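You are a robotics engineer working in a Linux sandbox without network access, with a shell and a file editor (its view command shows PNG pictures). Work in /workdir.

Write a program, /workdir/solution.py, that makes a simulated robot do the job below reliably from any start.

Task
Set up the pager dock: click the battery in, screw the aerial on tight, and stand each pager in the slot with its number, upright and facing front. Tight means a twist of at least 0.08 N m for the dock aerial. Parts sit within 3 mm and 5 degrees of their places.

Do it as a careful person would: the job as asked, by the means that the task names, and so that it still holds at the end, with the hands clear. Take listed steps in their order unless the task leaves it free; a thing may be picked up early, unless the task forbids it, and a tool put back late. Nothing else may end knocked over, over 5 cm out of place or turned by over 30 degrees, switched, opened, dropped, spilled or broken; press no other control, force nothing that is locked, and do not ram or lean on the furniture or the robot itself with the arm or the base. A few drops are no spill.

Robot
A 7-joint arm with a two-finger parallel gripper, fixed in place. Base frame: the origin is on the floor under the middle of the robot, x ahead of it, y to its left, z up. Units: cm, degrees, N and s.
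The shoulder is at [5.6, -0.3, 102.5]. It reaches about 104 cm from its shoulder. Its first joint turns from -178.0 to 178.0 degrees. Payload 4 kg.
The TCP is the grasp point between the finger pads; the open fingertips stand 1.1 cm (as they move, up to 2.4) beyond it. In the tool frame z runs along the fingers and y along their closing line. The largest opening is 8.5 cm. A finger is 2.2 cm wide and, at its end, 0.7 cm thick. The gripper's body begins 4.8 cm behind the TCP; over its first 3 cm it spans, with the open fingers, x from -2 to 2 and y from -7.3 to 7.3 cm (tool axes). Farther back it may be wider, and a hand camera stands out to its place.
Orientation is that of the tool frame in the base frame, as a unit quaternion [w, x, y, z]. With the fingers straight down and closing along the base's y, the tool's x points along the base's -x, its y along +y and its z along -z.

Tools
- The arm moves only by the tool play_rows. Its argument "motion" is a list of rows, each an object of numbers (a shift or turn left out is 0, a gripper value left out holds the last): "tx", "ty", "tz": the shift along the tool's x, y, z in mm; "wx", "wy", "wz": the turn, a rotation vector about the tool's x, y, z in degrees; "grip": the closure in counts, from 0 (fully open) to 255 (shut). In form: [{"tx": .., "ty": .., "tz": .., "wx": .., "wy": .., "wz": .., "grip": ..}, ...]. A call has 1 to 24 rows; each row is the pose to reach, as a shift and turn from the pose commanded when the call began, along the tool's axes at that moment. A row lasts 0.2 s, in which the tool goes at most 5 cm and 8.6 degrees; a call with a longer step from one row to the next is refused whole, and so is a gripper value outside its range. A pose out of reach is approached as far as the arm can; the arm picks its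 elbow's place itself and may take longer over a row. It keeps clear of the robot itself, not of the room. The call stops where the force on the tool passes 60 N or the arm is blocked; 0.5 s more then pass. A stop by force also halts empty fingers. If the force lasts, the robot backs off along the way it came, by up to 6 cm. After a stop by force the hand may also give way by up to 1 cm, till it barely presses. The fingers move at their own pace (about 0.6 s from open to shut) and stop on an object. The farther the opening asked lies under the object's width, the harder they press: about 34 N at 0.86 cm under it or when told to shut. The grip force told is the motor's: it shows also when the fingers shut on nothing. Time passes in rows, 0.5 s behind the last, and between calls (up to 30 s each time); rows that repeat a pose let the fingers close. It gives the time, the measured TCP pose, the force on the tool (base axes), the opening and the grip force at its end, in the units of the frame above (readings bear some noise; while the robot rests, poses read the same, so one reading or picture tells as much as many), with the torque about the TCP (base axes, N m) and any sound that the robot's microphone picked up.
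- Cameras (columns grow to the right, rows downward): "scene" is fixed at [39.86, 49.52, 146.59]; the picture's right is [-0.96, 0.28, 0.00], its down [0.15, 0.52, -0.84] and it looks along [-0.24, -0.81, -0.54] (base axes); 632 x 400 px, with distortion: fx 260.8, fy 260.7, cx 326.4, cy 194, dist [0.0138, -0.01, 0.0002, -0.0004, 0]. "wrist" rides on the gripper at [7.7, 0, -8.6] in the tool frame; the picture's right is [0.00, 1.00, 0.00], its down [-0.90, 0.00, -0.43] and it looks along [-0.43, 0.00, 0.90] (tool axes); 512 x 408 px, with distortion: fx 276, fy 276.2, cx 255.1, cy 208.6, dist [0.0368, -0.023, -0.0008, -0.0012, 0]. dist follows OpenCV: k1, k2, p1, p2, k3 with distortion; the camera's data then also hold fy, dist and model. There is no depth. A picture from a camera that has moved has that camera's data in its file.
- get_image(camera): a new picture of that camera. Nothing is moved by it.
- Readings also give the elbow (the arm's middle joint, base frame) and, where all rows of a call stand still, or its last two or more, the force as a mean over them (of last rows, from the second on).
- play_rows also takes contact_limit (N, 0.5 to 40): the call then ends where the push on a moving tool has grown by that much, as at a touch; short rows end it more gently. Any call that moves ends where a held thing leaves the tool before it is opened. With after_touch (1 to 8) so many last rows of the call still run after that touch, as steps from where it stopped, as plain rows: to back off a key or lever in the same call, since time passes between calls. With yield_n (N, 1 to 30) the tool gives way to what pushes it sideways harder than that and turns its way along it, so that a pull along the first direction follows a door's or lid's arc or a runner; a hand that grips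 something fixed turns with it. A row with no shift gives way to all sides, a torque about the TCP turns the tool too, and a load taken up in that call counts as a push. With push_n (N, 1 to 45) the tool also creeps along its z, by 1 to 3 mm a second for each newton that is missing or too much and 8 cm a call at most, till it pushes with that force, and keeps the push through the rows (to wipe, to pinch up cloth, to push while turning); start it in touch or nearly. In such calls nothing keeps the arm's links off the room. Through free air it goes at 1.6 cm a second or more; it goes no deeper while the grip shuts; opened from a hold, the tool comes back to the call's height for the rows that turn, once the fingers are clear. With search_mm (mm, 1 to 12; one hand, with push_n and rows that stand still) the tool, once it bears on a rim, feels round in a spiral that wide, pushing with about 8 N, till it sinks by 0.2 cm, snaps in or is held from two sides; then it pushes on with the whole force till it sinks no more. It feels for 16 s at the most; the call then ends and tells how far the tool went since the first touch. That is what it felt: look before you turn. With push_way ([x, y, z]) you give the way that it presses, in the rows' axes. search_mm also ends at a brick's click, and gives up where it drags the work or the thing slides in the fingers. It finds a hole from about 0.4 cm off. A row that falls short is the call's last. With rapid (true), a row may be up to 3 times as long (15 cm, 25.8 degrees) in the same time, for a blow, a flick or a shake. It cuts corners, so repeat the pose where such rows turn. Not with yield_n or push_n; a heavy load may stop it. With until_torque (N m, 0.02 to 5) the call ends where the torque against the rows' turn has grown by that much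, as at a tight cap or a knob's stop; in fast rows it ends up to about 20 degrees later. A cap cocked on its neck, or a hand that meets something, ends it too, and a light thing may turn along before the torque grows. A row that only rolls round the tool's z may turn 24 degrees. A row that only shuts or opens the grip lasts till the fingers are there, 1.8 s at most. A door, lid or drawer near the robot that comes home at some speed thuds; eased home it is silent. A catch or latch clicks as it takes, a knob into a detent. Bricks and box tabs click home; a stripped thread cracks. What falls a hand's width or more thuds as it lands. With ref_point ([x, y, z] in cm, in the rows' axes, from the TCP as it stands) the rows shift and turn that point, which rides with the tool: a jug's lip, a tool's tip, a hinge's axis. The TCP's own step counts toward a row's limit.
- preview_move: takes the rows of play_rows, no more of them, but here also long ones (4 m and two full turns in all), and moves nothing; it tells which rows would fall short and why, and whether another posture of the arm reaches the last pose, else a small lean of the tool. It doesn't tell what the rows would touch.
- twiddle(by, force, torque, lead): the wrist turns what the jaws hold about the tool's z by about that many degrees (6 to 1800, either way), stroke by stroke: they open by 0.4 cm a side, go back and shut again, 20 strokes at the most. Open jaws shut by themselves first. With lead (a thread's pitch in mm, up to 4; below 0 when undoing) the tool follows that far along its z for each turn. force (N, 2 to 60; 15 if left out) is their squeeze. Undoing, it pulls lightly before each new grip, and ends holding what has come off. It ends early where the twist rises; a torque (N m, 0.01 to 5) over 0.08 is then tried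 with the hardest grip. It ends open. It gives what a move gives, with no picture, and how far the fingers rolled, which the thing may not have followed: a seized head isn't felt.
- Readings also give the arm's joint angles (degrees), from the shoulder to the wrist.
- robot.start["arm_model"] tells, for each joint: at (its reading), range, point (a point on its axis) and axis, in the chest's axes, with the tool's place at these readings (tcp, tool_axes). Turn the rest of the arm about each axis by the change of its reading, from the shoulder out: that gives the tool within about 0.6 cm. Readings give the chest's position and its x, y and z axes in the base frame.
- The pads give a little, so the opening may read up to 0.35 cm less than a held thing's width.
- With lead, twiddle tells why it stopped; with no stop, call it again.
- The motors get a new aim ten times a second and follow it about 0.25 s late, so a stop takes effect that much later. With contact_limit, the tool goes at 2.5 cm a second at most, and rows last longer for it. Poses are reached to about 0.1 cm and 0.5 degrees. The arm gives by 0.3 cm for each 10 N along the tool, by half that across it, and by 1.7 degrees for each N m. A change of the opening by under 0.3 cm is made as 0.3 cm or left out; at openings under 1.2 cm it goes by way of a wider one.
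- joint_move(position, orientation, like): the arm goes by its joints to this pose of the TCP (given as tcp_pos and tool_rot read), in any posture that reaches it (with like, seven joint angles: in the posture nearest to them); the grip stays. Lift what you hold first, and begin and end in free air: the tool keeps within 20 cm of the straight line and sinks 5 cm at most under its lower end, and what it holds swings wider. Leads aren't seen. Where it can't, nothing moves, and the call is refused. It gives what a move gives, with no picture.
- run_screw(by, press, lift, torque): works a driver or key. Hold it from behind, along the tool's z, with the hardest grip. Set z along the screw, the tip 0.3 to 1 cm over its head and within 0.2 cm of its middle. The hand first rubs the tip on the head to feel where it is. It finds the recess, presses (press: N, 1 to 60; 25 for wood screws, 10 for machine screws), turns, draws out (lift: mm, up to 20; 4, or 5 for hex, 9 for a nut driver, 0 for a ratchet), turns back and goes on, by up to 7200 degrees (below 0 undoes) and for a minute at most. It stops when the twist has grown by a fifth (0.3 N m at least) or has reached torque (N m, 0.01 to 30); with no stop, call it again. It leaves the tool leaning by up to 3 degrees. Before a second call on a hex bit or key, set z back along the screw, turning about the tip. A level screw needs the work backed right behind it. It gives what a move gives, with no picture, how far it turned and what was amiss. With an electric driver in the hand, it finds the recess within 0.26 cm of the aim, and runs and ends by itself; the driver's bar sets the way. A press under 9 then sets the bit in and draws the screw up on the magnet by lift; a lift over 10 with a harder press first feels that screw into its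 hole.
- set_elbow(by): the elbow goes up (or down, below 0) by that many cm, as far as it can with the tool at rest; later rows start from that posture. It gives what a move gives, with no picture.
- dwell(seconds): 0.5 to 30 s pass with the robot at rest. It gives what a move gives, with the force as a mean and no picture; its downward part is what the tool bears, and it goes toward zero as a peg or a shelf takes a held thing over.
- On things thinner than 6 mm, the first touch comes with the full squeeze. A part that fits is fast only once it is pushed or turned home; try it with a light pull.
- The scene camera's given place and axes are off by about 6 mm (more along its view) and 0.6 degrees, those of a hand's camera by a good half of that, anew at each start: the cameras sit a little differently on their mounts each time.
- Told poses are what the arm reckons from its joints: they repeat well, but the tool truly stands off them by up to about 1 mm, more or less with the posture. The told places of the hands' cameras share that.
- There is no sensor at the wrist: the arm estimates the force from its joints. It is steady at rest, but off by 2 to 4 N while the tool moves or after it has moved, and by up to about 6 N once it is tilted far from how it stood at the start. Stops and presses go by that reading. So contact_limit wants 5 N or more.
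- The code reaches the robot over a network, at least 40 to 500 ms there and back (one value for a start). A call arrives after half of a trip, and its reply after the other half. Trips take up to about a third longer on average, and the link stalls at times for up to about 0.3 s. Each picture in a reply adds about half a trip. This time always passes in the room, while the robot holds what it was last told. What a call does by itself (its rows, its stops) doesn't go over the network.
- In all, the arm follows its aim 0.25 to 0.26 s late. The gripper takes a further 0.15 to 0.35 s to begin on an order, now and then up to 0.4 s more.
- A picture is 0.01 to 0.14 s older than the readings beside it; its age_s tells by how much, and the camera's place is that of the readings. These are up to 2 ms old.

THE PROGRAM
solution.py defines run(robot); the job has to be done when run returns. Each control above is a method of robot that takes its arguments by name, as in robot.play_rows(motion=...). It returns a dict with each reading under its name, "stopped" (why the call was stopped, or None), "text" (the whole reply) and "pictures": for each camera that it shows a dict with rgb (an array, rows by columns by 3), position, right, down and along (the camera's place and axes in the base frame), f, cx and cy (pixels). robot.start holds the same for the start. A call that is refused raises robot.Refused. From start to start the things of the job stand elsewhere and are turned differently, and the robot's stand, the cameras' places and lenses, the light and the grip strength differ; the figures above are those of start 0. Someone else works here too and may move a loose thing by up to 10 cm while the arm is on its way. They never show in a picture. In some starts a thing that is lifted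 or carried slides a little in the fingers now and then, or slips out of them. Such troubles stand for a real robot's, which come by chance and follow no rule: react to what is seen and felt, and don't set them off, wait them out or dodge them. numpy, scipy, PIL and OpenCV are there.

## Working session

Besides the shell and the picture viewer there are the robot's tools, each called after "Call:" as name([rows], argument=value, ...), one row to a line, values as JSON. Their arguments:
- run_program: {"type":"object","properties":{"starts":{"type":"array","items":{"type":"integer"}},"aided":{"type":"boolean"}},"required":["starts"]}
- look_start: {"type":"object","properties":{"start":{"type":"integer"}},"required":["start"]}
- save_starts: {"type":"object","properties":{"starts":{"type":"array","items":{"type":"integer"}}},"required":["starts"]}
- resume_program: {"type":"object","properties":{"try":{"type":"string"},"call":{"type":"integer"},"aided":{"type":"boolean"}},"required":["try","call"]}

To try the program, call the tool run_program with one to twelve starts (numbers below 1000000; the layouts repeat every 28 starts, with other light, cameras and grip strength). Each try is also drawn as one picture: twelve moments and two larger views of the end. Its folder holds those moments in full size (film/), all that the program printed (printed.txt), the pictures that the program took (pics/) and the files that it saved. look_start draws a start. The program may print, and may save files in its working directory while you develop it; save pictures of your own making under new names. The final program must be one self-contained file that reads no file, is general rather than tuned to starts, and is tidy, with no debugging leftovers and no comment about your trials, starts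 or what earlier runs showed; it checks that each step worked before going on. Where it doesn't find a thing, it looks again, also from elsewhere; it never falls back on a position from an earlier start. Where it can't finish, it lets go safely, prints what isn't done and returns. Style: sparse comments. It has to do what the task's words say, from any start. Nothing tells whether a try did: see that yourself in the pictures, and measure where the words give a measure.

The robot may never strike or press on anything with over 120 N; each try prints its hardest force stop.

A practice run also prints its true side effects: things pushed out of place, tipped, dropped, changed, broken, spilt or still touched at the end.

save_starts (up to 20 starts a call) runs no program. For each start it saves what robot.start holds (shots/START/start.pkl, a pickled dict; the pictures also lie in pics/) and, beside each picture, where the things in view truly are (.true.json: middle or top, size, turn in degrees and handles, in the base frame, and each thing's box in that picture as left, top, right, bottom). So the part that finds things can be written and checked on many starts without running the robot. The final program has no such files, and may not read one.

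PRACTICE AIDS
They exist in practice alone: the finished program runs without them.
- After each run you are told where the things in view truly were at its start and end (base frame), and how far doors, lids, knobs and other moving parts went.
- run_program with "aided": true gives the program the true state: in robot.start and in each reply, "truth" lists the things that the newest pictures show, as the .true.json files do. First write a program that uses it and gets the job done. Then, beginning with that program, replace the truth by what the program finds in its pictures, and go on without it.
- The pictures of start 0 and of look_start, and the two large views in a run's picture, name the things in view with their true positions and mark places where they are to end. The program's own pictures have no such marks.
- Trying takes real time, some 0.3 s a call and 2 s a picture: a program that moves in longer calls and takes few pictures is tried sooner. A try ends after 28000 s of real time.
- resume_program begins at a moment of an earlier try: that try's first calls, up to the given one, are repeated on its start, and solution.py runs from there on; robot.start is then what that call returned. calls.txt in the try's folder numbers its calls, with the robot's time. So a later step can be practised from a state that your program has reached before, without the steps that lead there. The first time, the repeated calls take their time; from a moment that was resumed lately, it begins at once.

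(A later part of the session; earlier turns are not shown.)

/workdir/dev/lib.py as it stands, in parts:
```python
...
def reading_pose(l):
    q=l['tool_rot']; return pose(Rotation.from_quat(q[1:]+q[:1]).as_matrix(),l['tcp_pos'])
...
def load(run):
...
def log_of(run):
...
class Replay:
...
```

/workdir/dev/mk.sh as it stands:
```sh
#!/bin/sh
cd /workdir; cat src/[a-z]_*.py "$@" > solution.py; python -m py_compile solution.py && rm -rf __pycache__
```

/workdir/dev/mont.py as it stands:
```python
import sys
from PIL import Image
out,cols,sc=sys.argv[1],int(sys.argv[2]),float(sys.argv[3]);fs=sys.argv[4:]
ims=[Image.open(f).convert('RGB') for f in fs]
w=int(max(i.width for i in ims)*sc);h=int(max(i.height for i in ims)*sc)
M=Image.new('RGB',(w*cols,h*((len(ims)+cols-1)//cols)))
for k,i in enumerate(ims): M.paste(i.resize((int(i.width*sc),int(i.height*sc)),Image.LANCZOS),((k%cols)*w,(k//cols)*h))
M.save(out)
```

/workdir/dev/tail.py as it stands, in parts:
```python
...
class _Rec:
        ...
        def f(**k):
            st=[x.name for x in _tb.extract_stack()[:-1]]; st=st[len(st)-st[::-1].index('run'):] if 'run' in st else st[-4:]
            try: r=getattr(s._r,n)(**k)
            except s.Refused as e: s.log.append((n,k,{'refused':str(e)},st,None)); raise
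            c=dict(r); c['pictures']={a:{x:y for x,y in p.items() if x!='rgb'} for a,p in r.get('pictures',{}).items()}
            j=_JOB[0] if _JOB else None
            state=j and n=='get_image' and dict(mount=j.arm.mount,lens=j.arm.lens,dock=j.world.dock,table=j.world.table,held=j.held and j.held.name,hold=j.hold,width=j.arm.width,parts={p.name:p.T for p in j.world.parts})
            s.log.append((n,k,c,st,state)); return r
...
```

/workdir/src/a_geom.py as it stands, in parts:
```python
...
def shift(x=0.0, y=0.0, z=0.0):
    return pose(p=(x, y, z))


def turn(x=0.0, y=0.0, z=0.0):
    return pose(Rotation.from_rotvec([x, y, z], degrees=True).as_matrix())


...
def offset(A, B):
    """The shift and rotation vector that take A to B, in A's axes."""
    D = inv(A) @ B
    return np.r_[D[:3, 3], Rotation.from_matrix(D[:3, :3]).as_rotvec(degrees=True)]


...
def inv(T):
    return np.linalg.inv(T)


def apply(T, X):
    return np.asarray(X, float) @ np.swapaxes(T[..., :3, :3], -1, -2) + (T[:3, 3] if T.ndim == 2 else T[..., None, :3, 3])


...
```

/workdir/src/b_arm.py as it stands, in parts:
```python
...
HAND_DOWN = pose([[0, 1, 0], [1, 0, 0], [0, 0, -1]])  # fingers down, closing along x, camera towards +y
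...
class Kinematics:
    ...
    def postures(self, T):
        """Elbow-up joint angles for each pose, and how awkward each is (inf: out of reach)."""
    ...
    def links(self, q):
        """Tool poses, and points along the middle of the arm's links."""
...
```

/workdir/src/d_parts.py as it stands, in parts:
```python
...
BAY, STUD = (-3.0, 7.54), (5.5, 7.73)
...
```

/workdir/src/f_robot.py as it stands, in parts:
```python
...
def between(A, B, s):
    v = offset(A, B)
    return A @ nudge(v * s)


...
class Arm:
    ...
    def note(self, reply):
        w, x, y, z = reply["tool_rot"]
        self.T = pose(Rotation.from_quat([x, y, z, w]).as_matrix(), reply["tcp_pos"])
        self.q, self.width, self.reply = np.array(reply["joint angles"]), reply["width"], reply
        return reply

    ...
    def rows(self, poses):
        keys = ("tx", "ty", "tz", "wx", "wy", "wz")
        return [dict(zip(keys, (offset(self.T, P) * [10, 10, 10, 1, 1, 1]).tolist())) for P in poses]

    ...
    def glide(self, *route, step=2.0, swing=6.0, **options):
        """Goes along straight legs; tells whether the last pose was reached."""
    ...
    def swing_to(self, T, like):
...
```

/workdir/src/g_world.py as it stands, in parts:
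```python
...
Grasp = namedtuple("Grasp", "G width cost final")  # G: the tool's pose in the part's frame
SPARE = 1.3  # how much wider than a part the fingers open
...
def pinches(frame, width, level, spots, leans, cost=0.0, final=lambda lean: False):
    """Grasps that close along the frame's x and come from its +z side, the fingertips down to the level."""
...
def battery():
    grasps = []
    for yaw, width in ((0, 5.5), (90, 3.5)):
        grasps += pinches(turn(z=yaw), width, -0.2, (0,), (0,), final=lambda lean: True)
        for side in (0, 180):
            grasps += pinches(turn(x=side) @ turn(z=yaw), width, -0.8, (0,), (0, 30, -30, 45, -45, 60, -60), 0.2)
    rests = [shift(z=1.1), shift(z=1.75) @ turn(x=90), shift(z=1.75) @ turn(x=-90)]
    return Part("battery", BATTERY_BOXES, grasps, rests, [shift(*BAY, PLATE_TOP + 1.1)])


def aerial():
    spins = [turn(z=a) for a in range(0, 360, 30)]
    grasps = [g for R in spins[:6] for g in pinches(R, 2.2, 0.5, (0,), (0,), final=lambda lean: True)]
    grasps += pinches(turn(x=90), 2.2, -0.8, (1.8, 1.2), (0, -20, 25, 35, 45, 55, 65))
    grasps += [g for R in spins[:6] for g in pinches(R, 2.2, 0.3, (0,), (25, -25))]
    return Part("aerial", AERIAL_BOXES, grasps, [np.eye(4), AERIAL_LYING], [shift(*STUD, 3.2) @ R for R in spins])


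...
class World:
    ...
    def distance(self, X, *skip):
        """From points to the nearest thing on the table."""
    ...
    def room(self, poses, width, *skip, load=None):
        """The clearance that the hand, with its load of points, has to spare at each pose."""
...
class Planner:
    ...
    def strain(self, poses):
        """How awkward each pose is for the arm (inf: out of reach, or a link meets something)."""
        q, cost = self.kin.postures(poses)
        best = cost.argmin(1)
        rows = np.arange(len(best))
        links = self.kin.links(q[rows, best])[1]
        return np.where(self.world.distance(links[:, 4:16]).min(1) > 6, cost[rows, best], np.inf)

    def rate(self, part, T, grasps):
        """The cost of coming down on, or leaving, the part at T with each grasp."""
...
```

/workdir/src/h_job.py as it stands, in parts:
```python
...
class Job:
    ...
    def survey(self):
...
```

Call:
run_program(starts=[0], aided=true)

```text
start 0: the program ran to its end; ended at 39 s after 28 calls; force stops 0; side effects: none; picture: runs/009_start0/film.png
truly, at the start (base frame, cm): number six pager middle [42.1, -51.5, 91.6], turned 153.0 degrees; number three pager middle [28.9, -42.3, 91.6], turned 170.0 degrees; number eight pager middle [19.7, -43.7, 91.6], turned -173.0 degrees; number one pager middle [10.4, -41.7, 91.6], turned 178.0 degrees; number four pager middle [3.9, -43.9, 91.6], turned 179.0 degrees; number seven pager middle [-4.0, -42.0, 91.6], turned -180.0 degrees; number two pager middle [28.9, -57.8, 91.6], turned 177.0 degrees; number five pager middle [-2.4, -58.6, 91.6], turned -161.0 degrees; dock battery middle [-1.7, -68.9, 92.0], turned 171.0 degrees; dock aerial middle [34.2, -56.4, 94.4],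 turned 175.0 degrees; lid middle [30.0, -67.5, 111.9], turned 180.0 degrees; pager dock middle [14.0, -60.5, 93.1], turned 180.0 degrees; water bottle middle [30.0, -67.5, 101.5], turned 180.0 degrees; lid middle [41.0, -67.7, 102.5], turned 180.0 degrees
truly, at the end (base frame, cm): number six pager middle [42.1, -51.5, 91.6], turned 153.0 degrees; number three pager middle [28.9, -42.3, 91.6], turned 170.0 degrees; number eight pager middle [19.7, -43.7, 91.6], turned -173.0 degrees; number one pager middle [10.4, -41.7, 91.6], turned 178.0 degrees; number four pager middle [3.9, -43.9, 91.6], turned 179.0 degrees; number seven pager middle [-4.0, -42.0, 91.6], turned -180.0 degrees; number two pager middle [28.9, -57.8, 91.6], turned 177.0 degrees; number five pager middle [-2.4, -58.6, 91.6], turned -161.0 degrees; dock battery middle [-1.7, -68.9, 92.0], turned 171.0 degrees; dock aerial middle [34.2, -56.4, 94.4], turned 175.0 degrees; pager dock middle [14.0, -60.5, 93.1], turned 180.0 degrees; water bottle middle [30.0, -67.5, 101.5], turned 180.0 degrees; lid middle [30.0, -67.5, 111.9], turned 180.0 degrees; rubber stamp middle [18.0, -76.0, 94.8], turned 180.0 degrees; lid middle [41.0, -67.7, 102.5], turned 180.0 degrees; takeaway cup middle [41.0, -67.5, 96.5], turned 180.0 degrees
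truly, parts that move: microwave door turns from 0 (shut) to 100 (open) degrees: 0 at the start, 0 to 0 on the way, 0 at the end
  File "solution.py", line 1280, in run
    try: _run(r)
         ~~~~^^^
  File "solution.py", line 1255, in run
    job.seat_battery()
    ~~~~~~~~~~~~~~~~^^
  File "solution.py", line 1216, in seat_battery
    grasp, S = self.fetch(part)
               ~~~~~~~~~~^^^^^^
  File "solution.py", line 1195, in fetch
    grasp, S, final = self.plan.next_move(part)
                      ~~~~~~~~~~~~~~~~~~~^^^^^^
  File "solution.py", line 970, in next_move
    raise Trouble(f"no room for the hand at the {part.name} or its place")
<run_path>.Trouble: no room for the hand at the battery or its place

cpu 7
```

```bash
cd /workdir && cat > /tmp/t.py <<'EOF'
exec(open('/workdir/dev/lib.py').read())
job=Job(Replay('009_start0')); job.survey(); w=job.world; p=w.battery
print(np.round(offset(w.dock,p.T),2),w.table)
fin=[g for g in p.grasps if g.final]
for T in (p.T,w.dock@p.seats[0]):
    P=np.array([T@g.G for g in fin]); print(job.plan.strain(P),[w.room(x,g.width+SPARE,p) for x,g in zip(P,fin)],job.plan.rate(p,T,fin))
q,c=job.arm.kin.postures(P); print(np.round(q[np.arange(4),c.argmin(1)]),c.min(1))
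L=job.arm.kin.links(q[np.arange(4),c.argmin(1)])[1]; print(w.distance(L).round(1))
EOF
python /tmp/t.py
```

```text
[15.57  8.43  1.08  0.    0.   -7.12] 90.83741980243282
[1.68806762 3.21320949 1.78596706 1.78601074] [array([1.57522907]), array([1.57522907]), array([1.55177155]), array([1.55177155])] [inf inf inf inf]
[2.26270251 3.73777213 2.77619194 2.77665568] [array([0.48813892]), array([0.48813892]), array([-1.65820599]), array([-0.55403936])] [inf inf inf inf]
[[ -81.   66.    0.   11.   -0.  103.   -9.]
 [ -77.   66.   40.   12.  143. -105.   -5.]
 [ -81.   66.    0.    9.   -0.  104.   81.]
 [ -81.   66.    0.    9.   -0.  104.  -99.]] [2.26270251 3.73777213 2.77619194 2.77665568]
[[9. 9. 9. 9. 9. 9. 9. 9. 9. 9. 9. 9. 9. 9. 9. 9. 9. 9. 9. 9. 9.]
 [9. 9. 9. 9. 9. 9. 9. 9. 9. 9. 9. 9. 9. 9. 9. 9. 9. 9. 9. 9. 9.]
 [9. 9. 9. 9. 9. 9. 9. 9. 9. 9. 9. 9. 9. 9. 9. 9. 9. 9. 9. 9. 9.]
 [9. 9. 9. 9. 9. 9. 9. 9. 9. 9. 9. 9. 9. 9. 9. 9. 9. 9. 9. 9. 9.]]
```

```bash
cd /workdir && cat > dev/stands.py <<'EOF'
exec(open('/workdir/dev/lib.py').read())
def truth_of(s):
    th={}
    for c in ('scene','wrist'):
        for t in json.load(open(f'/workdir/shots/{s}/pics/000_{c}.true.json'))['things']: th[t['name']]=t
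    return th
KNOWN={10:(50.5,29.0,-90),11:(49.1,-29.3,-135),12:(42.1,-36.4,-135)}
def dock_of(s):
    th=truth_of(s); d=th.get('pager dock')
    if d: return shift(*d['centre'][:2],90.9)@turn(z=d['yaw'])
    if s in KNOWN: return shift(*KNOWN[s][:2],90.9)@turn(z=KNOWN[s][2])
    yaw=180 if s==4 else -135
    c=np.mean([th[f'number {n} pager']['centre'] for n in 'three eight one four seven'.split()],0)
    return shift(*c[:2],90.9)@turn(z=yaw)@shift(-2.7,18,0)
EOF
cat > /tmp/s.py <<'EOF'
exec(open('/workdir/dev/stands.py').read())
out=[]
for s in range(28):
    st=pickle.load(open(f'/workdir/shots/{s}/start.pkl','rb')); k=Kinematics(st); D=dock_of(s); sh=apply(inv(D),k.shoulder)
    g=st['pictures']['wrist']['rgb'][...,1].astype(np.float32); sharp=np.percentile(np.abs(cv2.Laplacian(cv2.GaussianBlur(g,(0,0),.7),-1)),99.5)/np.percentile(np.abs(cv2.Laplacian(cv2.GaussianBlur(g,(0,0),2),-1)),99.5)
    out.append(f"{s}: sh({sh[0]:.0f},{sh[1]:.0f}) stud {np.hypot(*(sh[:2]-STUD)):.1f} sharp {sharp:.1f}")
print(' | '.join(out)); print(np.linalg.norm(k.points[3]-k.points[1]),np.linalg.norm(k.points[5]-k.points[3]))
EOF
python /tmp/s.py
```

```text
0: sh(8,-60) stud 68.0 sharp 4.0 | 1: sh(0,-56) stud 64.2 sharp 5.0 | 2: sh(9,-65) stud 73.3 sharp 3.7 | 3: sh(5,-56) stud 63.5 sharp 2.9 | 4: sh(17,-60) stud 68.9 sharp 4.1 | 5: sh(14,-61) stud 68.7 sharp 3.3 | 6: sh(0,-56) stud 63.9 sharp 3.7 | 7: sh(10,-56) stud 64.0 sharp 4.4 | 8: sh(13,-60) stud 68.4 sharp 3.7 | 9: sh(14,-60) stud 68.6 sharp 3.6 | 10: sh(29,-44) stud 56.8 sharp 3.8 | 11: sh(10,-51) stud 58.7 sharp 3.6 | 12: sh(-1,-51) stud 59.1 sharp 2.8 | 13: sh(5,-56) stud 63.9 sharp 5.3 | 14: sh(13,-55) stud 63.4 sharp 5.0 | 15: sh(5,-56) stud 64.2 sharp 4.4 | 16: sh(5,-56) stud 63.7 sharp 4.2 | 17: sh(-1,-61) stud 68.8 sharp 4.9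 | 18: sh(4,-61) stud 68.6 sharp 4.8 | 19: sh(14,-61) stud 68.8 sharp 3.4 | 20: sh(5,-56) stud 63.6 sharp 3.8 | 21: sh(5,-66) stud 74.1 sharp 4.1 | 22: sh(19,-60) stud 69.3 sharp 4.2 | 23: sh(0,-61) stud 68.8 sharp 3.3 | 24: sh(1,-56) stud 63.9 sharp 5.1 | 25: sh(5,-52) stud 59.5 sharp 4.1 | 26: sh(10,-61) stud 69.3 sharp 4.7 | 27: sh(0,-61) stud 69.2 sharp 3.5
42.07954491198782 31.445661067943856
```

```bash
cd /workdir && python - <<'EOF'
s=open('src/g_world.py').read()
s=s.replace("pinches(turn(z=yaw), width, -0.2, (0,), (0,), final=lambda lean: True)","pinches(turn(z=yaw), width, -0.2, (0,), (0, 12, -12, 22, -22), final=lambda lean: True)")
s=s.replace("""    grasps = [g for R in spins[:6] for g in pinches(R, 2.2, 0.5, (0,), (0,), final=lambda lean: True)]
""","""    grasps = [Grasp(R @ shift(z=2.9) @ turn(x=lean) @ HAND_DOWN, 2.2, abs(lean) / 40, True) for R in spins for lean in (0, 12, 20)]
""")
s=s.replace("""    grasps += [g for R in spins[:6] for g in pinches(R, 2.2, 0.3, (0,), (25, -25))]
""","")
open('src/g_world.py','w').write(s)
EOF
dev/mk.sh dev/tail.py
```

```text
(no output)
```

Call:
run_program(starts=[25], aided=true)

```text
start 25: the program ran to its end; ended at 146 s after 80 calls; force stops 0; side effects: pager is still touched; picture: runs/010_start25/film.png
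truly, at the start (base frame, cm): number six pager middle [53.8, -6.0, 91.6], turned -164.0 degrees; number three pager middle [42.4, -10.3, 91.6], turned -129.0 degrees; number eight pager middle [35.5, -16.8, 91.6], turned -136.0 degrees; number one pager middle [29.7, -20.9, 91.6], turned -134.0 degrees; number four pager middle [26.8, -27.8, 91.6], turned -139.0 degrees; number seven pager middle [19.2, -32.1, 91.6], turned -133.0 degrees; number two pager middle [53.5, -19.9, 91.6], turned -136.0 degrees; number five pager middle [27.6, -42.0, 91.6], turned -140.0 degrees; dock battery middle [38.5, -50.7, 92.0], turned -58.0 degrees; dock aerial middle [57.7, -16.5, 94.4], turned -117.0 degrees; lid middle [61.9, -26.5, 111.9], turned -135.0 degrees; pager dock middle [45.6, -32.9, 93.1], turned -135.0 degrees; water bottle middle [61.9, -26.5, 101.5], turned -135.0 degrees; lid middle [69.8, -18.8, 102.5], turned -135.0 degrees; takeaway cup middle [69.7, -18.7, 96.5], turned -135.0 degrees
truly, at the end (base frame, cm): number three pager middle [42.4, -10.3, 91.6], turned -129.0 degrees; number eight pager middle [35.5, -16.8, 91.6], turned -136.0 degrees; number one pager middle [29.7, -20.9, 91.6], turned -134.0 degrees; number four pager middle [23.2, -25.6, 91.6], turned -138.0 degrees; number seven pager middle [19.2, -32.1, 91.6], turned -133.0 degrees; number five pager middle [27.6, -42.0, 91.6], turned -140.0 degrees; dock aerial middle [47.2, -42.2, 97.4], turned -173.0 degrees; pager dock middle [45.6, -32.8, 93.1], turned -135.0 degrees; rubber stamp middle [59.4, -41.0, 94.8], turned -135.0 degrees; water bottle middle [61.9, -26.5, 101.5], turned -135.0 degrees; lid middle [61.9, -26.5, 111.9], turned -135.0 degrees; takeaway cup middle [69.7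, -18.7, 96.5], turned -135.0 degrees; lid middle [69.8, -18.8, 102.5], turned -135.0 degrees; microwave door middle [14.5, -71.6, 99.1], turned to 0.0 degrees (shut 0.0, open 100.0)
truly, parts that move: microwave door turns from 0 (shut) to 100 (open) degrees: 0 at the start, 0 to 0 on the way, 0 at the end
rce on the tool changed by as much as was asked; the commanded pose now lies on the row's line, as far along as the tool got"]
battery pushed [-2.93  7.46  3.38] [-10.3, 12.3, 30.1] None ['mean force: [-9.56, 8.4, 24.9]', 'torque: [-0.73, 0.47, 0.17]', 'width: 5.48', 'gripper_force: 42.6', "joints allow a turn about the tool's z of: [200.0, -200.0]", 'heard: snap']
aerial refit [-0.01 -0.09  0.    0.    0.    0.  ] 0.9
grip 2.21 42.3 [-2.6, 3.2, 2.3]
aerial down [5.57 7.72 2.91] [-2.8, 0.7, 0.6] stopped in row 19: the force on the tool changed by as much as was asked; the commanded pose now lies on the row's line, as far along as the tool got ['torque: [-0.14, -0.44, 0.26]', 'width: 2.21', 'gripper_force: 42.6', "joints allow a turn about the tool's z of: [220.0, -220.0]", "stopped in row 19: the force on the tool changed by as much as was asked; the commanded pose now lies on the row's line, as far along as the tool got"]
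twiddle [5.55 7.7  2.86] [-0.4, 1.6, -0.7] the twist at the wrist rose to the torque asked for ['mean force: [-0.5, 1.72, -0.72]', 'torque: [-0.22, -0.15, -0.01]', 'width: 3.27', 'gripper_force: 0.1', 'fingers rolled: 2.0', 'strokes: 2', 'stopped: the twist at the wrist rose to the torque asked for']
twiddle [5.54 7.65 2.84] [-1.1, 2.2, 0.7] the twist at the wrist rose to the torque asked for ['mean force: [-1.07, 2.13, 0.66]', 'torque: [-0.24, -0.11, 0.09]', 'width: 3.27', 'gripper_force: 0.2', 'fingers rolled: 2.0', 'strokes: 2', 'stopped: the twist at the wrist rose to the torque asked for']
twiddle [5.54 7.62 2.81] [0.7, 1.6, 1.0] the twist at the wrist rose to the torque asked for ['mean force: [0.69, 1.56, 0.89]', 'torque: [-0.15, 0.05, -0.08]', 'width: 3.27', 'gripper_force: 0.0', 'fingers rolled: 2.0', 'strokes: 2', 'stopped: the twist at the wrist rose to the torque asked for']
pager 4 refit [ 0.   -0.07  0.    0.    0.    0.18] 1.0
k (most recent call last):
  File "solution.py", line 1279, in run
    try: _run(r)
         ~~~~^^^
  File "solution.py", line 1257, in run
    job.stand_pager(job.world.pagers[n])
    ~~~~~~~~~~~~~~~^^^^^^^^^^^^^^^^^^^^^
  File "solution.py", line 1242, in stand_pager
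    grasp, S = self.fetch(part)
               ~~~~~~~~~~^^^^^^
  File "solution.py", line 1195, in fetch
    self.pick(part, grasp)
    ~~~~~~~~~^^^^^^^^^^^^^
  File "solution.py", line 1170, in pick
    raise Trouble(f"the fingers met something at the {part.name}")
<run_path>.Trouble: the fingers met something at the pager 4

cpu 9
```

```bash
cd /workdir && cat > dev/show.py <<'EOF'
exec(open('/workdir/dev/lib.py').read())
st,L=log_of(sys.argv[1]); a,b=(int(x) for x in sys.argv[2:4]) if len(sys.argv)>3 else (1,9999)
D=None
for e in L:
    if e[4] and e[4]['dock'] is not None: D=e[4]['dock']
for k,(n,arg,r,stack,s) in enumerate(L,1):
    if not a<=k<=b: continue
    if 'refused' in r: print(k,n,'REFUSED',r['refused'][:100]); continue
    tag='/'.join(stack[1:][-3:])
    if 'tcp_pos' in r:
        T=inv(D)@reading_pose(r); opt={x:y for x,y in arg.items() if x not in('motion','position','orientation','like')}
        extra=[l[:60] for l in r['text'].split('\n') if l.startswith(('heard','stopped','row'))]
        print(k,f"{r['t']:.0f}s",tag,n[:5],len(arg.get('motion',[])),*opt.values(),'p',*np.round(T[:3,3],2),'F',*np.round(np.array(r['wrist_force'])@D[:3,:3],1),'Mz',r['torque'][2],'w',r['width'],*(['q',*np.int32(r['joint angles'])] if len(sys.argv)>4 else []),*extra)
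    elif n=='preview_move':
        if r.get('would fall short'): print(k,'preview',r['text'][:150])
    else: print(k,tag,os.path.basename(next(iter(r['pictures'].values()))['file']))
EOF
python dev/show.py 010_start25 30 90; head -3 runs/010_start25/printed.txt | cut -c1-250
```

```text
31 44s pick/travel/glide play_ 22 p 17.65 7.45 9.78 F -0.1 -2.8 1.2 Mz 0.04 w 8.51
32 45s fetch/pick/grip play_ 1 p 17.64 7.45 9.78 F 0.1 -2.8 1.2 Mz 0.05 w 6.83
33 fetch/pick/look 041_wrist.png
34 47s fetch/pick/glide play_ 2 p 17.74 7.47 5.91 F 1.8 -2.8 2.4 Mz 0.13 w 6.83
35 50s pick/lower/glide play_ 13 6 p 17.81 7.52 2.74 F 2.1 -1.6 2.6 Mz 0.1 w 6.8
36 52s fetch/pick/grip play_ 1 p 17.77 7.48 2.78 F 2.0 -1.7 2.3 Mz 0.13 w 5.48
37 53s fetch/pick/glide play_ 4 p 17.76 7.48 6.83 F -0.5 -4.7 -0.1 Mz -0.15 w 5.48
38 fetch/pick/look 047_wrist.png
40 57s offer/travel/glide play_ 15 p -3.03 7.53 8.33 F -1.7 -1.7 0.6 Mz -0.1 w 5.48
41 58s offer/glide play_ 2 p -3.0 7.56 6.32 F -0.1 -2.7 0.9 Mz 0.2 w 5.48
42 offer/look 052_wrist.png
43 61s lower/glide play_ 17 6 p -2.94 7.42 5.77 F -0.2 -5.3 2.2 Mz 0.07 w 5.48 stopped in row 9: the force on the tool changed by as much a
44 look 054_wrist.png
45 65s  play_ 16 30 p -2.94 7.44 5.12 F -1.4 -16.0 30.1 Mz 0.17 w 5.48 heard: snap
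46 look 057_wrist.png
47 67s let_go/grip play_ 1 p -2.94 7.44 5.11 F 0.8 -3.6 0.0 Mz 0.02 w 6.8
48 69s let_go/glide play_ 7 p -2.98 7.53 10.13 F 0.6 -2.5 0.5 Mz -0.25 w 6.8
49 look 060_wrist.png
51 77s pick/travel/glide play_ 24 p -20.13 -3.11 11.85 F 1.5 -1.6 1.8 Mz 0.04 w 6.8
52 78s pick/travel/glide play_ 1 p -20.26 -3.11 9.8 F -0.3 -1.1 0.8 Mz -0.01 w 6.8
53 79s fetch/pick/grip play_ 1 p -20.24 -3.11 9.79 F -0.1 -1.0 0.8 Mz 0.0 w 3.46
54 fetch/pick/look 067_wrist.png
55 80s fetch/pick/glide play_ 2 p -20.05 -3.02 5.81 F -2.9 -1.6 1.1 Mz 0.15 w 3.46
56 83s pick/lower/glide play_ 12 6 p -20.22 -2.98 2.79 F -0.9 -3.5 1.0 Mz 0.11 w 3.46
57 84s fetch/pick/grip play_ 1 p -20.18 -2.99 2.96 F -0.4 -4.1 2.3 Mz -0.12 w 2.21
58 86s fetch/pick/glide play_ 4 p -20.14 -3.01 6.9 F 0.6 -2.7 1.0 Mz -0.13 w 2.21
59 fetch/pick/look 073_wrist.png
61 92s offer/travel/glide play_ 24 p 5.53 7.83 9.72 F -0.6 -2.5 0.9 Mz 0.01 w 2.21
62 93s offer/glide play_ 3 p 5.42 7.79 7.7 F -0.3 -4.7 -0.5 Mz 0.14 w 2.21
63 offer/look 078_wrist.png
64 97s lower/glide play_ 24 6 p 5.52 7.78 5.93 F 1.5 -2.5 0.6 Mz 0.26 w 2.21 stopped in row 19: the force on the tool changed by as much 
65 look 081_wrist.png
66 109s  twidd 0 900 20 0.13 1.0 p 5.57 7.77 5.88 F -0.9 -1.4 -0.7 Mz -0.01 w 3.27 stopped: the twist at the wrist rose to the torque asked for
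67 look 084_wrist.png
68 121s  twidd 0 900 20 0.13 1.0 p 5.58 7.71 5.86 F -0.8 -2.3 0.7 Mz 0.09 w 3.27 stopped: the twist at the wrist rose to the torque asked for
69 look 087_wrist.png
70 132s  twidd 0 900 20 0.13 1.0 p 5.58 7.69 5.83 F -1.6 -0.6 1.0 Mz -0.08 w 3.27 stopped: the twist at the wrist rose to the torque asked for
71 look 090_wrist.png
72 134s let_go/grip play_ 1 p 5.58 7.69 5.83 F -1.8 -0.6 0.8 Mz -0.08 w 3.56
73 136s let_go/glide play_ 7 p 5.59 7.68 12.85 F -1.7 -1.7 -0.8 Mz -0.21 w 3.56
74 look 093_wrist.png
76 140s pick/travel/glide play_ 14 p 9.79 -14.87 9.63 F -0.4 -1.6 1.5 Mz 0.05 w 3.56
77 141s fetch/pick/grip play_ 1 p 9.79 -14.9 9.67 F -1.1 -1.8 1.1 Mz 0.05 w 5.78
78 fetch/pick/look 098_wrist.png
79 142s fetch/pick/glide play_ 3 p 9.84 -14.87 5.53 F -0.5 -2.8 -0.5 Mz 0.11 w 5.78
80 146s pick/lower/glide play_ 12 6 p 9.89 -14.93 2.99 F -0.8 -0.4 1.4 Mz 0.19 w 5.78 stopped in row 12: the force on the tool changed by as much 
battery refit [-0.05 -0.08  0.    0.    0.   -0.24] 0.99
grip 5.48 42.6 [-2.6, -0.2, 2.3]
battery down [-2.93  7.42  4.03] [-3.6, 3.9, 2.2] stopped in row 9: the force on the tool changed by as much as was asked; the commanded pose now lies on the row's line, as far along as the tool got ['torque: [-0.31, 0.01, 0.07]', 'width: 5.48', 'gri
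```

View /workdir/runs/010_start25/film.png

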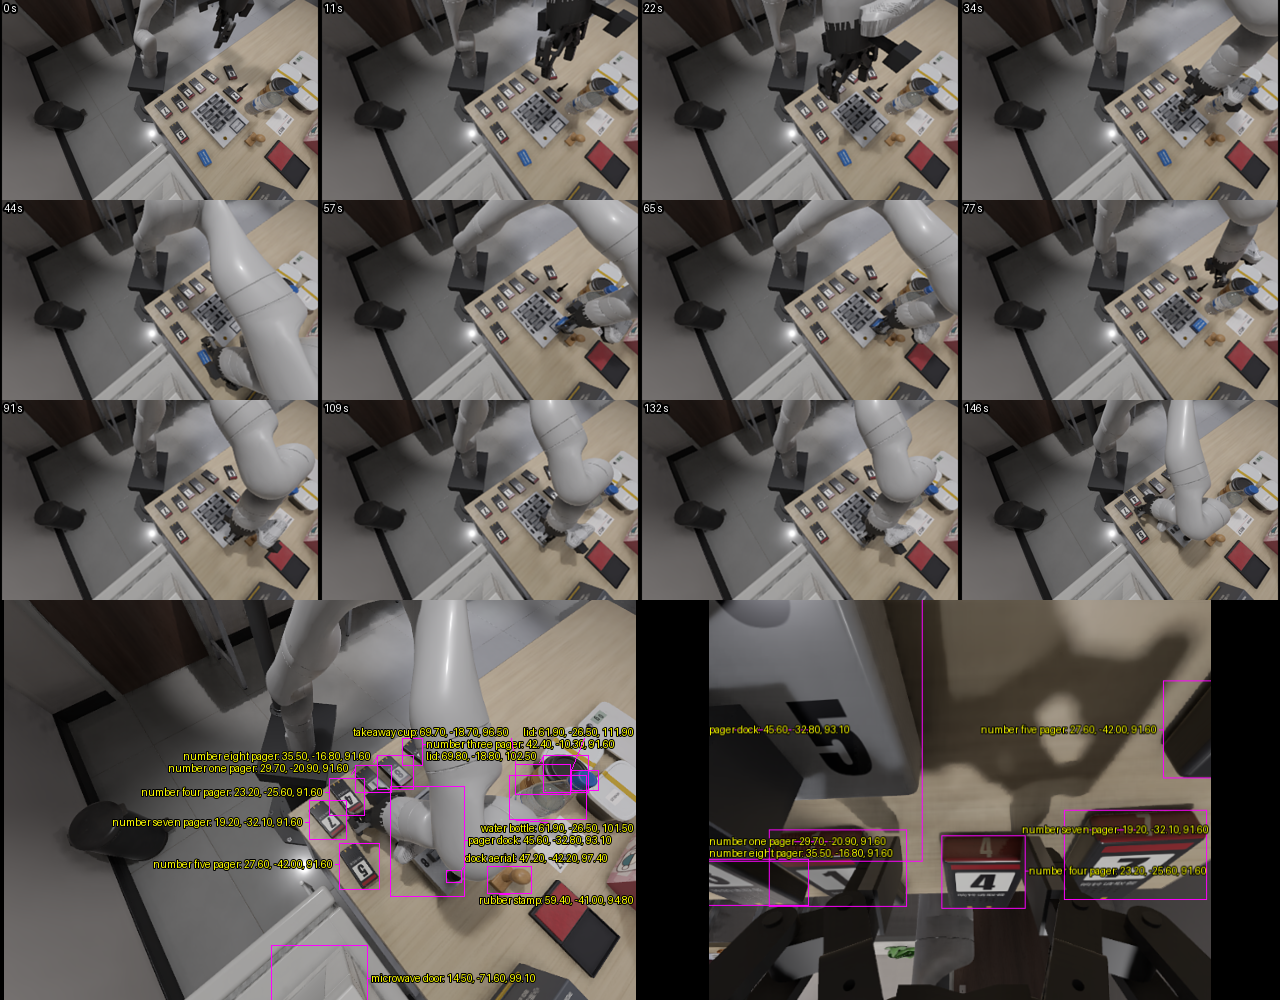

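```bash
cd /workdir && cd runs/010_start25/pics && python ../../../dev/mont.py /tmp/a.png 4 0.9 041_wrist.png 047_wrist.png 052_wrist.png 057_wrist.png 060_wrist.png 067_wrist.png 073_wrist.png 078_wrist.png 081_wrist.png 090_wrist.png 093_wrist.png 098_wrist.png
```

```text
(no output)
```

View /tmp/a.png

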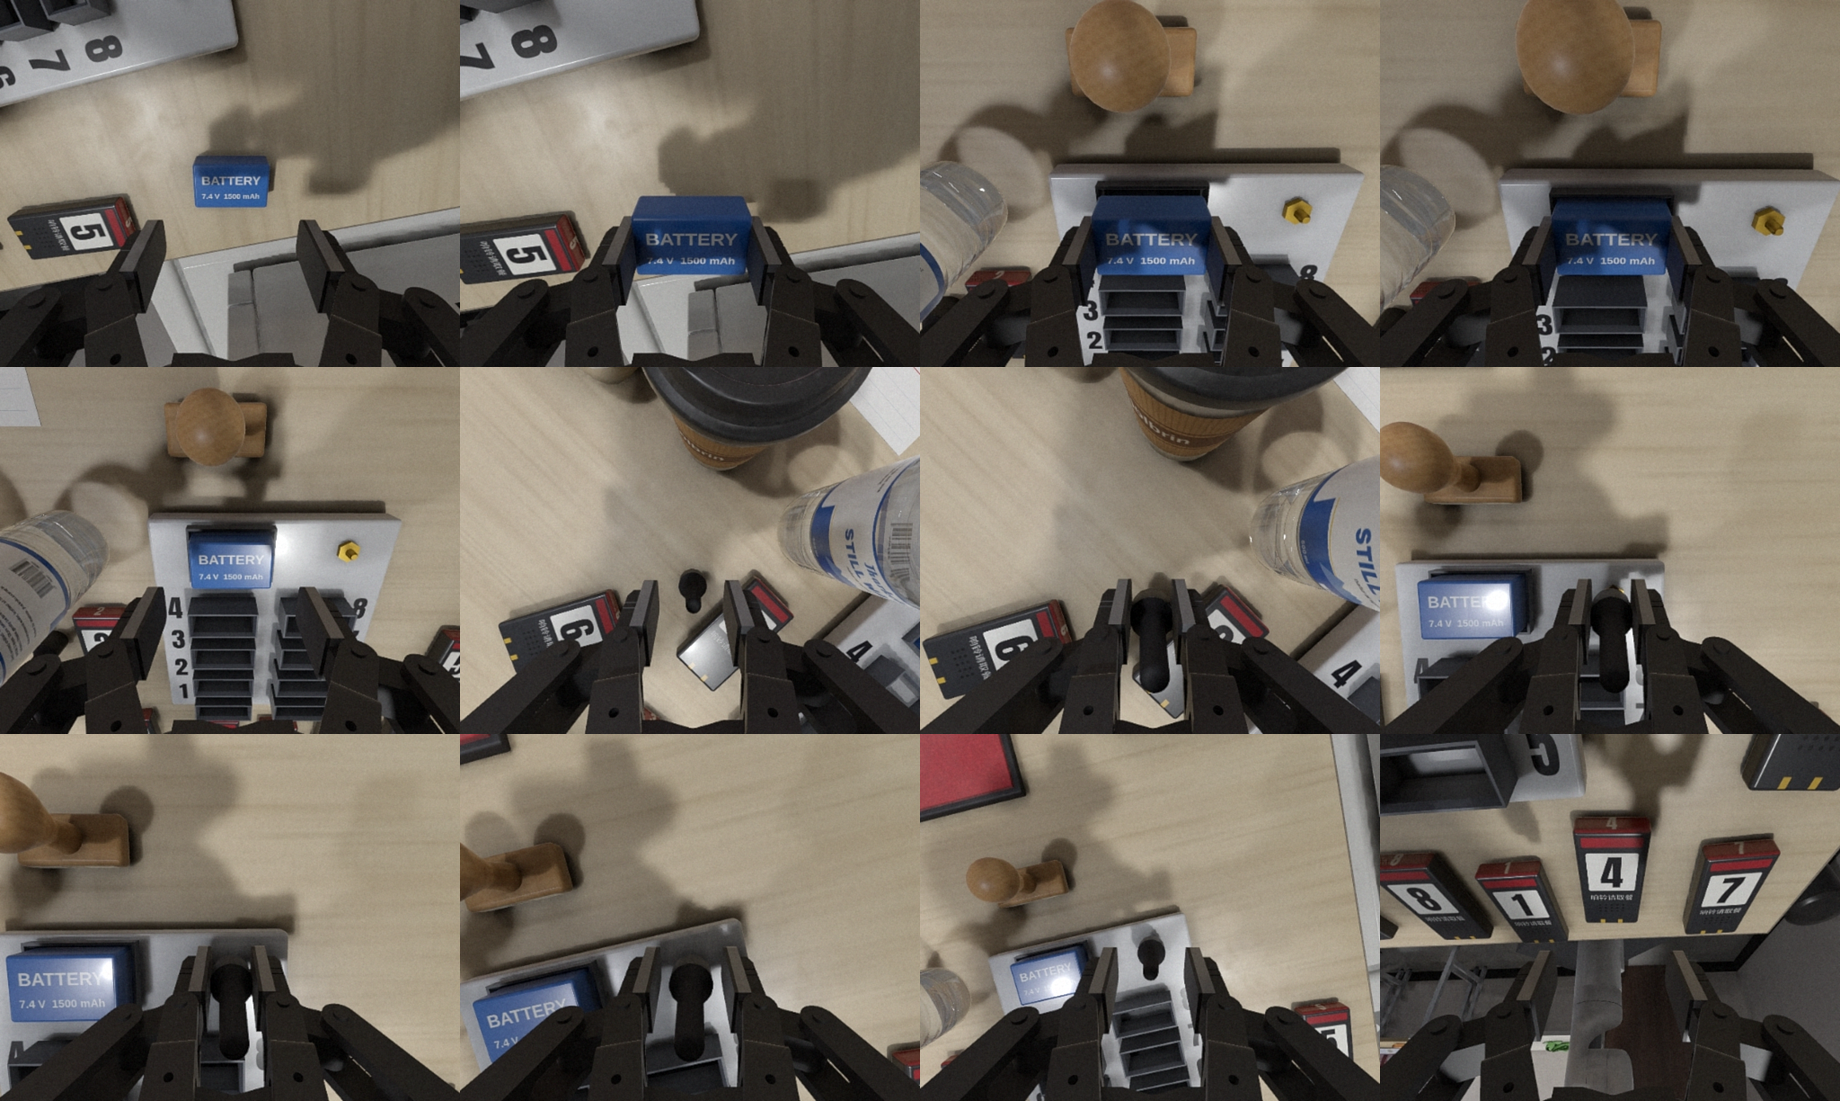

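```bash
cd /workdir && cat > dev/x3.py <<'EOF'
def run(robot):
    a=Arm(robot)
    D=shift(45.6,-32.9,90.9)@turn(z=-135)
    def H(x,y,z,lean,yaw=0): return D@shift(x,y,z)@turn(z=yaw)@turn(x=lean)@HAND_DOWN
    T=H(5,-5,30,12); q,c=a.kin.postures(T); a.swing_to(T,q[0,c[0].argmin()])
    a.glide(H(5,5,22,12))
    C=[a.T.copy()]; f=open('o.txt','w')
    def mv(tag,W,n,**k):
        tgt=W(C[0]); P=[between(C[0],tgt,(i+1)/n) for i in range(n)]
        keep=a.T; a.T=C[0]; rows=a.rows(P); a.T=keep
        a.note(robot.play_rows(motion=rows,**k)); C[0]=tgt; rep(tag)
    def rep(tag):
        r=a.reply; R=D[:3,:3]
        print(tag,'e',np.round((a.T[:3,3]-C[0][:3,3])@R,2),np.round(C[0][:3,:3]@offset(C[0],a.T)[3:]@R,2),'F',np.round(np.array(r['wrist_force'])@R,1),'M',np.round(np.array(r['torque'])@R,2),'Mtool',round(float(np.array(r['torque'])@a.T[:3,2]),2),r['stopped'] or '',file=f)
    def sh(x=0,y=0,z=0): return lambda T: shift(*(D[:3,:3]@[x,y,z]))@T
    def roll(d): return lambda T: T@turn(z=d)
    def spin(d): return lambda T: shift(*T[:3,3])@turn(z=-d)@shift(*-T[:3,3])@T
    rep('0')
    for k in range(2): a.note(robot.dwell(seconds=2)); rep('dwell')
    for k in range(4): mv('down1',sh(z=-1),5)
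    for k in range(2): mv('still',sh(),3)
    for k in range(2): mv('up1',sh(z=1),5)
    for k in range(5): mv('x+.05',sh(x=.05),1)
    for k in range(5): mv('x-.05',sh(x=-.05),1)
    for k in range(4): mv('y+.05',sh(y=.05),1)
    for k in range(4): mv('y-.05',sh(y=-.05),1)
    for d in (10,10,10,2,2,-2,-2,-10,-10,-10): mv(f'roll{d}',roll(d),4)
    for d in (10,10,10,2,2,-2,-2,-10,-10,-10): mv(f'spin{d}',spin(d),4)
    for k in range(2): a.note(robot.dwell(seconds=2)); rep('dwell')
    for lim in (0.1,0.2,0.3):
      for nm,g in (('roll',roll),('spin',spin)):
        C[0]=a.T.copy(); mv('back',g(-40),8); mv(f'{nm} until{lim}',g(40),16,until_torque=lim)
    a.note(robot.twiddle(by=200,force=20,torque=0.13,lead=1)); print(a.reply['text'][-200:],file=f)
    f.close()
EOF
dev/mk.sh dev/x3.py
```

```text
(no output)
```

Call:
run_program(starts=[25], aided=true)

```text
start 25: the program ran to its end; ended at 114 s after 65 calls; force stops 0; side effects: none; picture: runs/011_start25/film.png
truly, at the start (base frame, cm): number six pager middle [53.8, -6.0, 91.6], turned -164.0 degrees; number three pager middle [42.4, -10.3, 91.6], turned -129.0 degrees; number eight pager middle [35.5, -16.8, 91.6], turned -136.0 degrees; number one pager middle [29.7, -20.9, 91.6], turned -134.0 degrees; number four pager middle [26.8, -27.8, 91.6], turned -139.0 degrees; number seven pager middle [19.2, -32.1, 91.6], turned -133.0 degrees; number two pager middle [53.5, -19.9, 91.6], turned -136.0 degrees; number five pager middle [27.6, -42.0, 91.6], turned -140.0 degrees; dock battery middle [38.5, -50.7, 92.0], turned -58.0 degrees; dock aerial middle [57.7, -16.5, 94.4], turned -117.0 degrees; lid middle [61.9, -26.5, 111.9], turned -135.0 degrees; pager dock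 middle [45.6, -32.9, 93.1], turned -135.0 degrees; water bottle middle [61.9, -26.5, 101.5], turned -135.0 degrees; lid middle [69.8, -18.8, 102.5], turned -135.0 degrees; takeaway cup middle [69.7, -18.7, 96.5], turned -135.0 degrees
truly, at the end (base frame, cm): number six pager middle [53.8, -6.0, 91.6], turned -164.0 degrees; number three pager middle [42.4, -10.3, 91.6], turned -129.0 degrees; number eight pager middle [35.5, -16.8, 91.6], turned -136.0 degrees; number one pager middle [29.7, -20.9, 91.6], turned -134.0 degrees; number four pager middle [26.8, -27.8, 91.6], turned -139.0 degrees; number seven pager middle [19.2, -32.1, 91.6], turned -133.0 degrees; number two pager middle [53.5, -19.9, 91.6], turned -136.0 degrees; number five pager middle [27.6, -42.0, 91.6], turned -140.0 degrees; dock battery middle [38.5, -50.7, 92.0], turned -58.0 degrees; dock aerial middle [57.7, -16.5, 94.4], turned -117.0 degrees; pager dock middle [45.6, -32.9, 93.1], turned -135.0 degrees; rubber stamp middle [59.4, -41.0, 94.8], turned -135.0 degrees; water bottle middle [61.9, -26.5, 101.5], turned -135.0 degrees; ink pad middle [70.3, -46.2, 91.6], turned -135.0 degrees; slip printer middle [61.4, -67.0, 96.5], turned -135.0 degrees; order card middle [75.0, -31.1, 90.9], turned -135.0 degrees
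```

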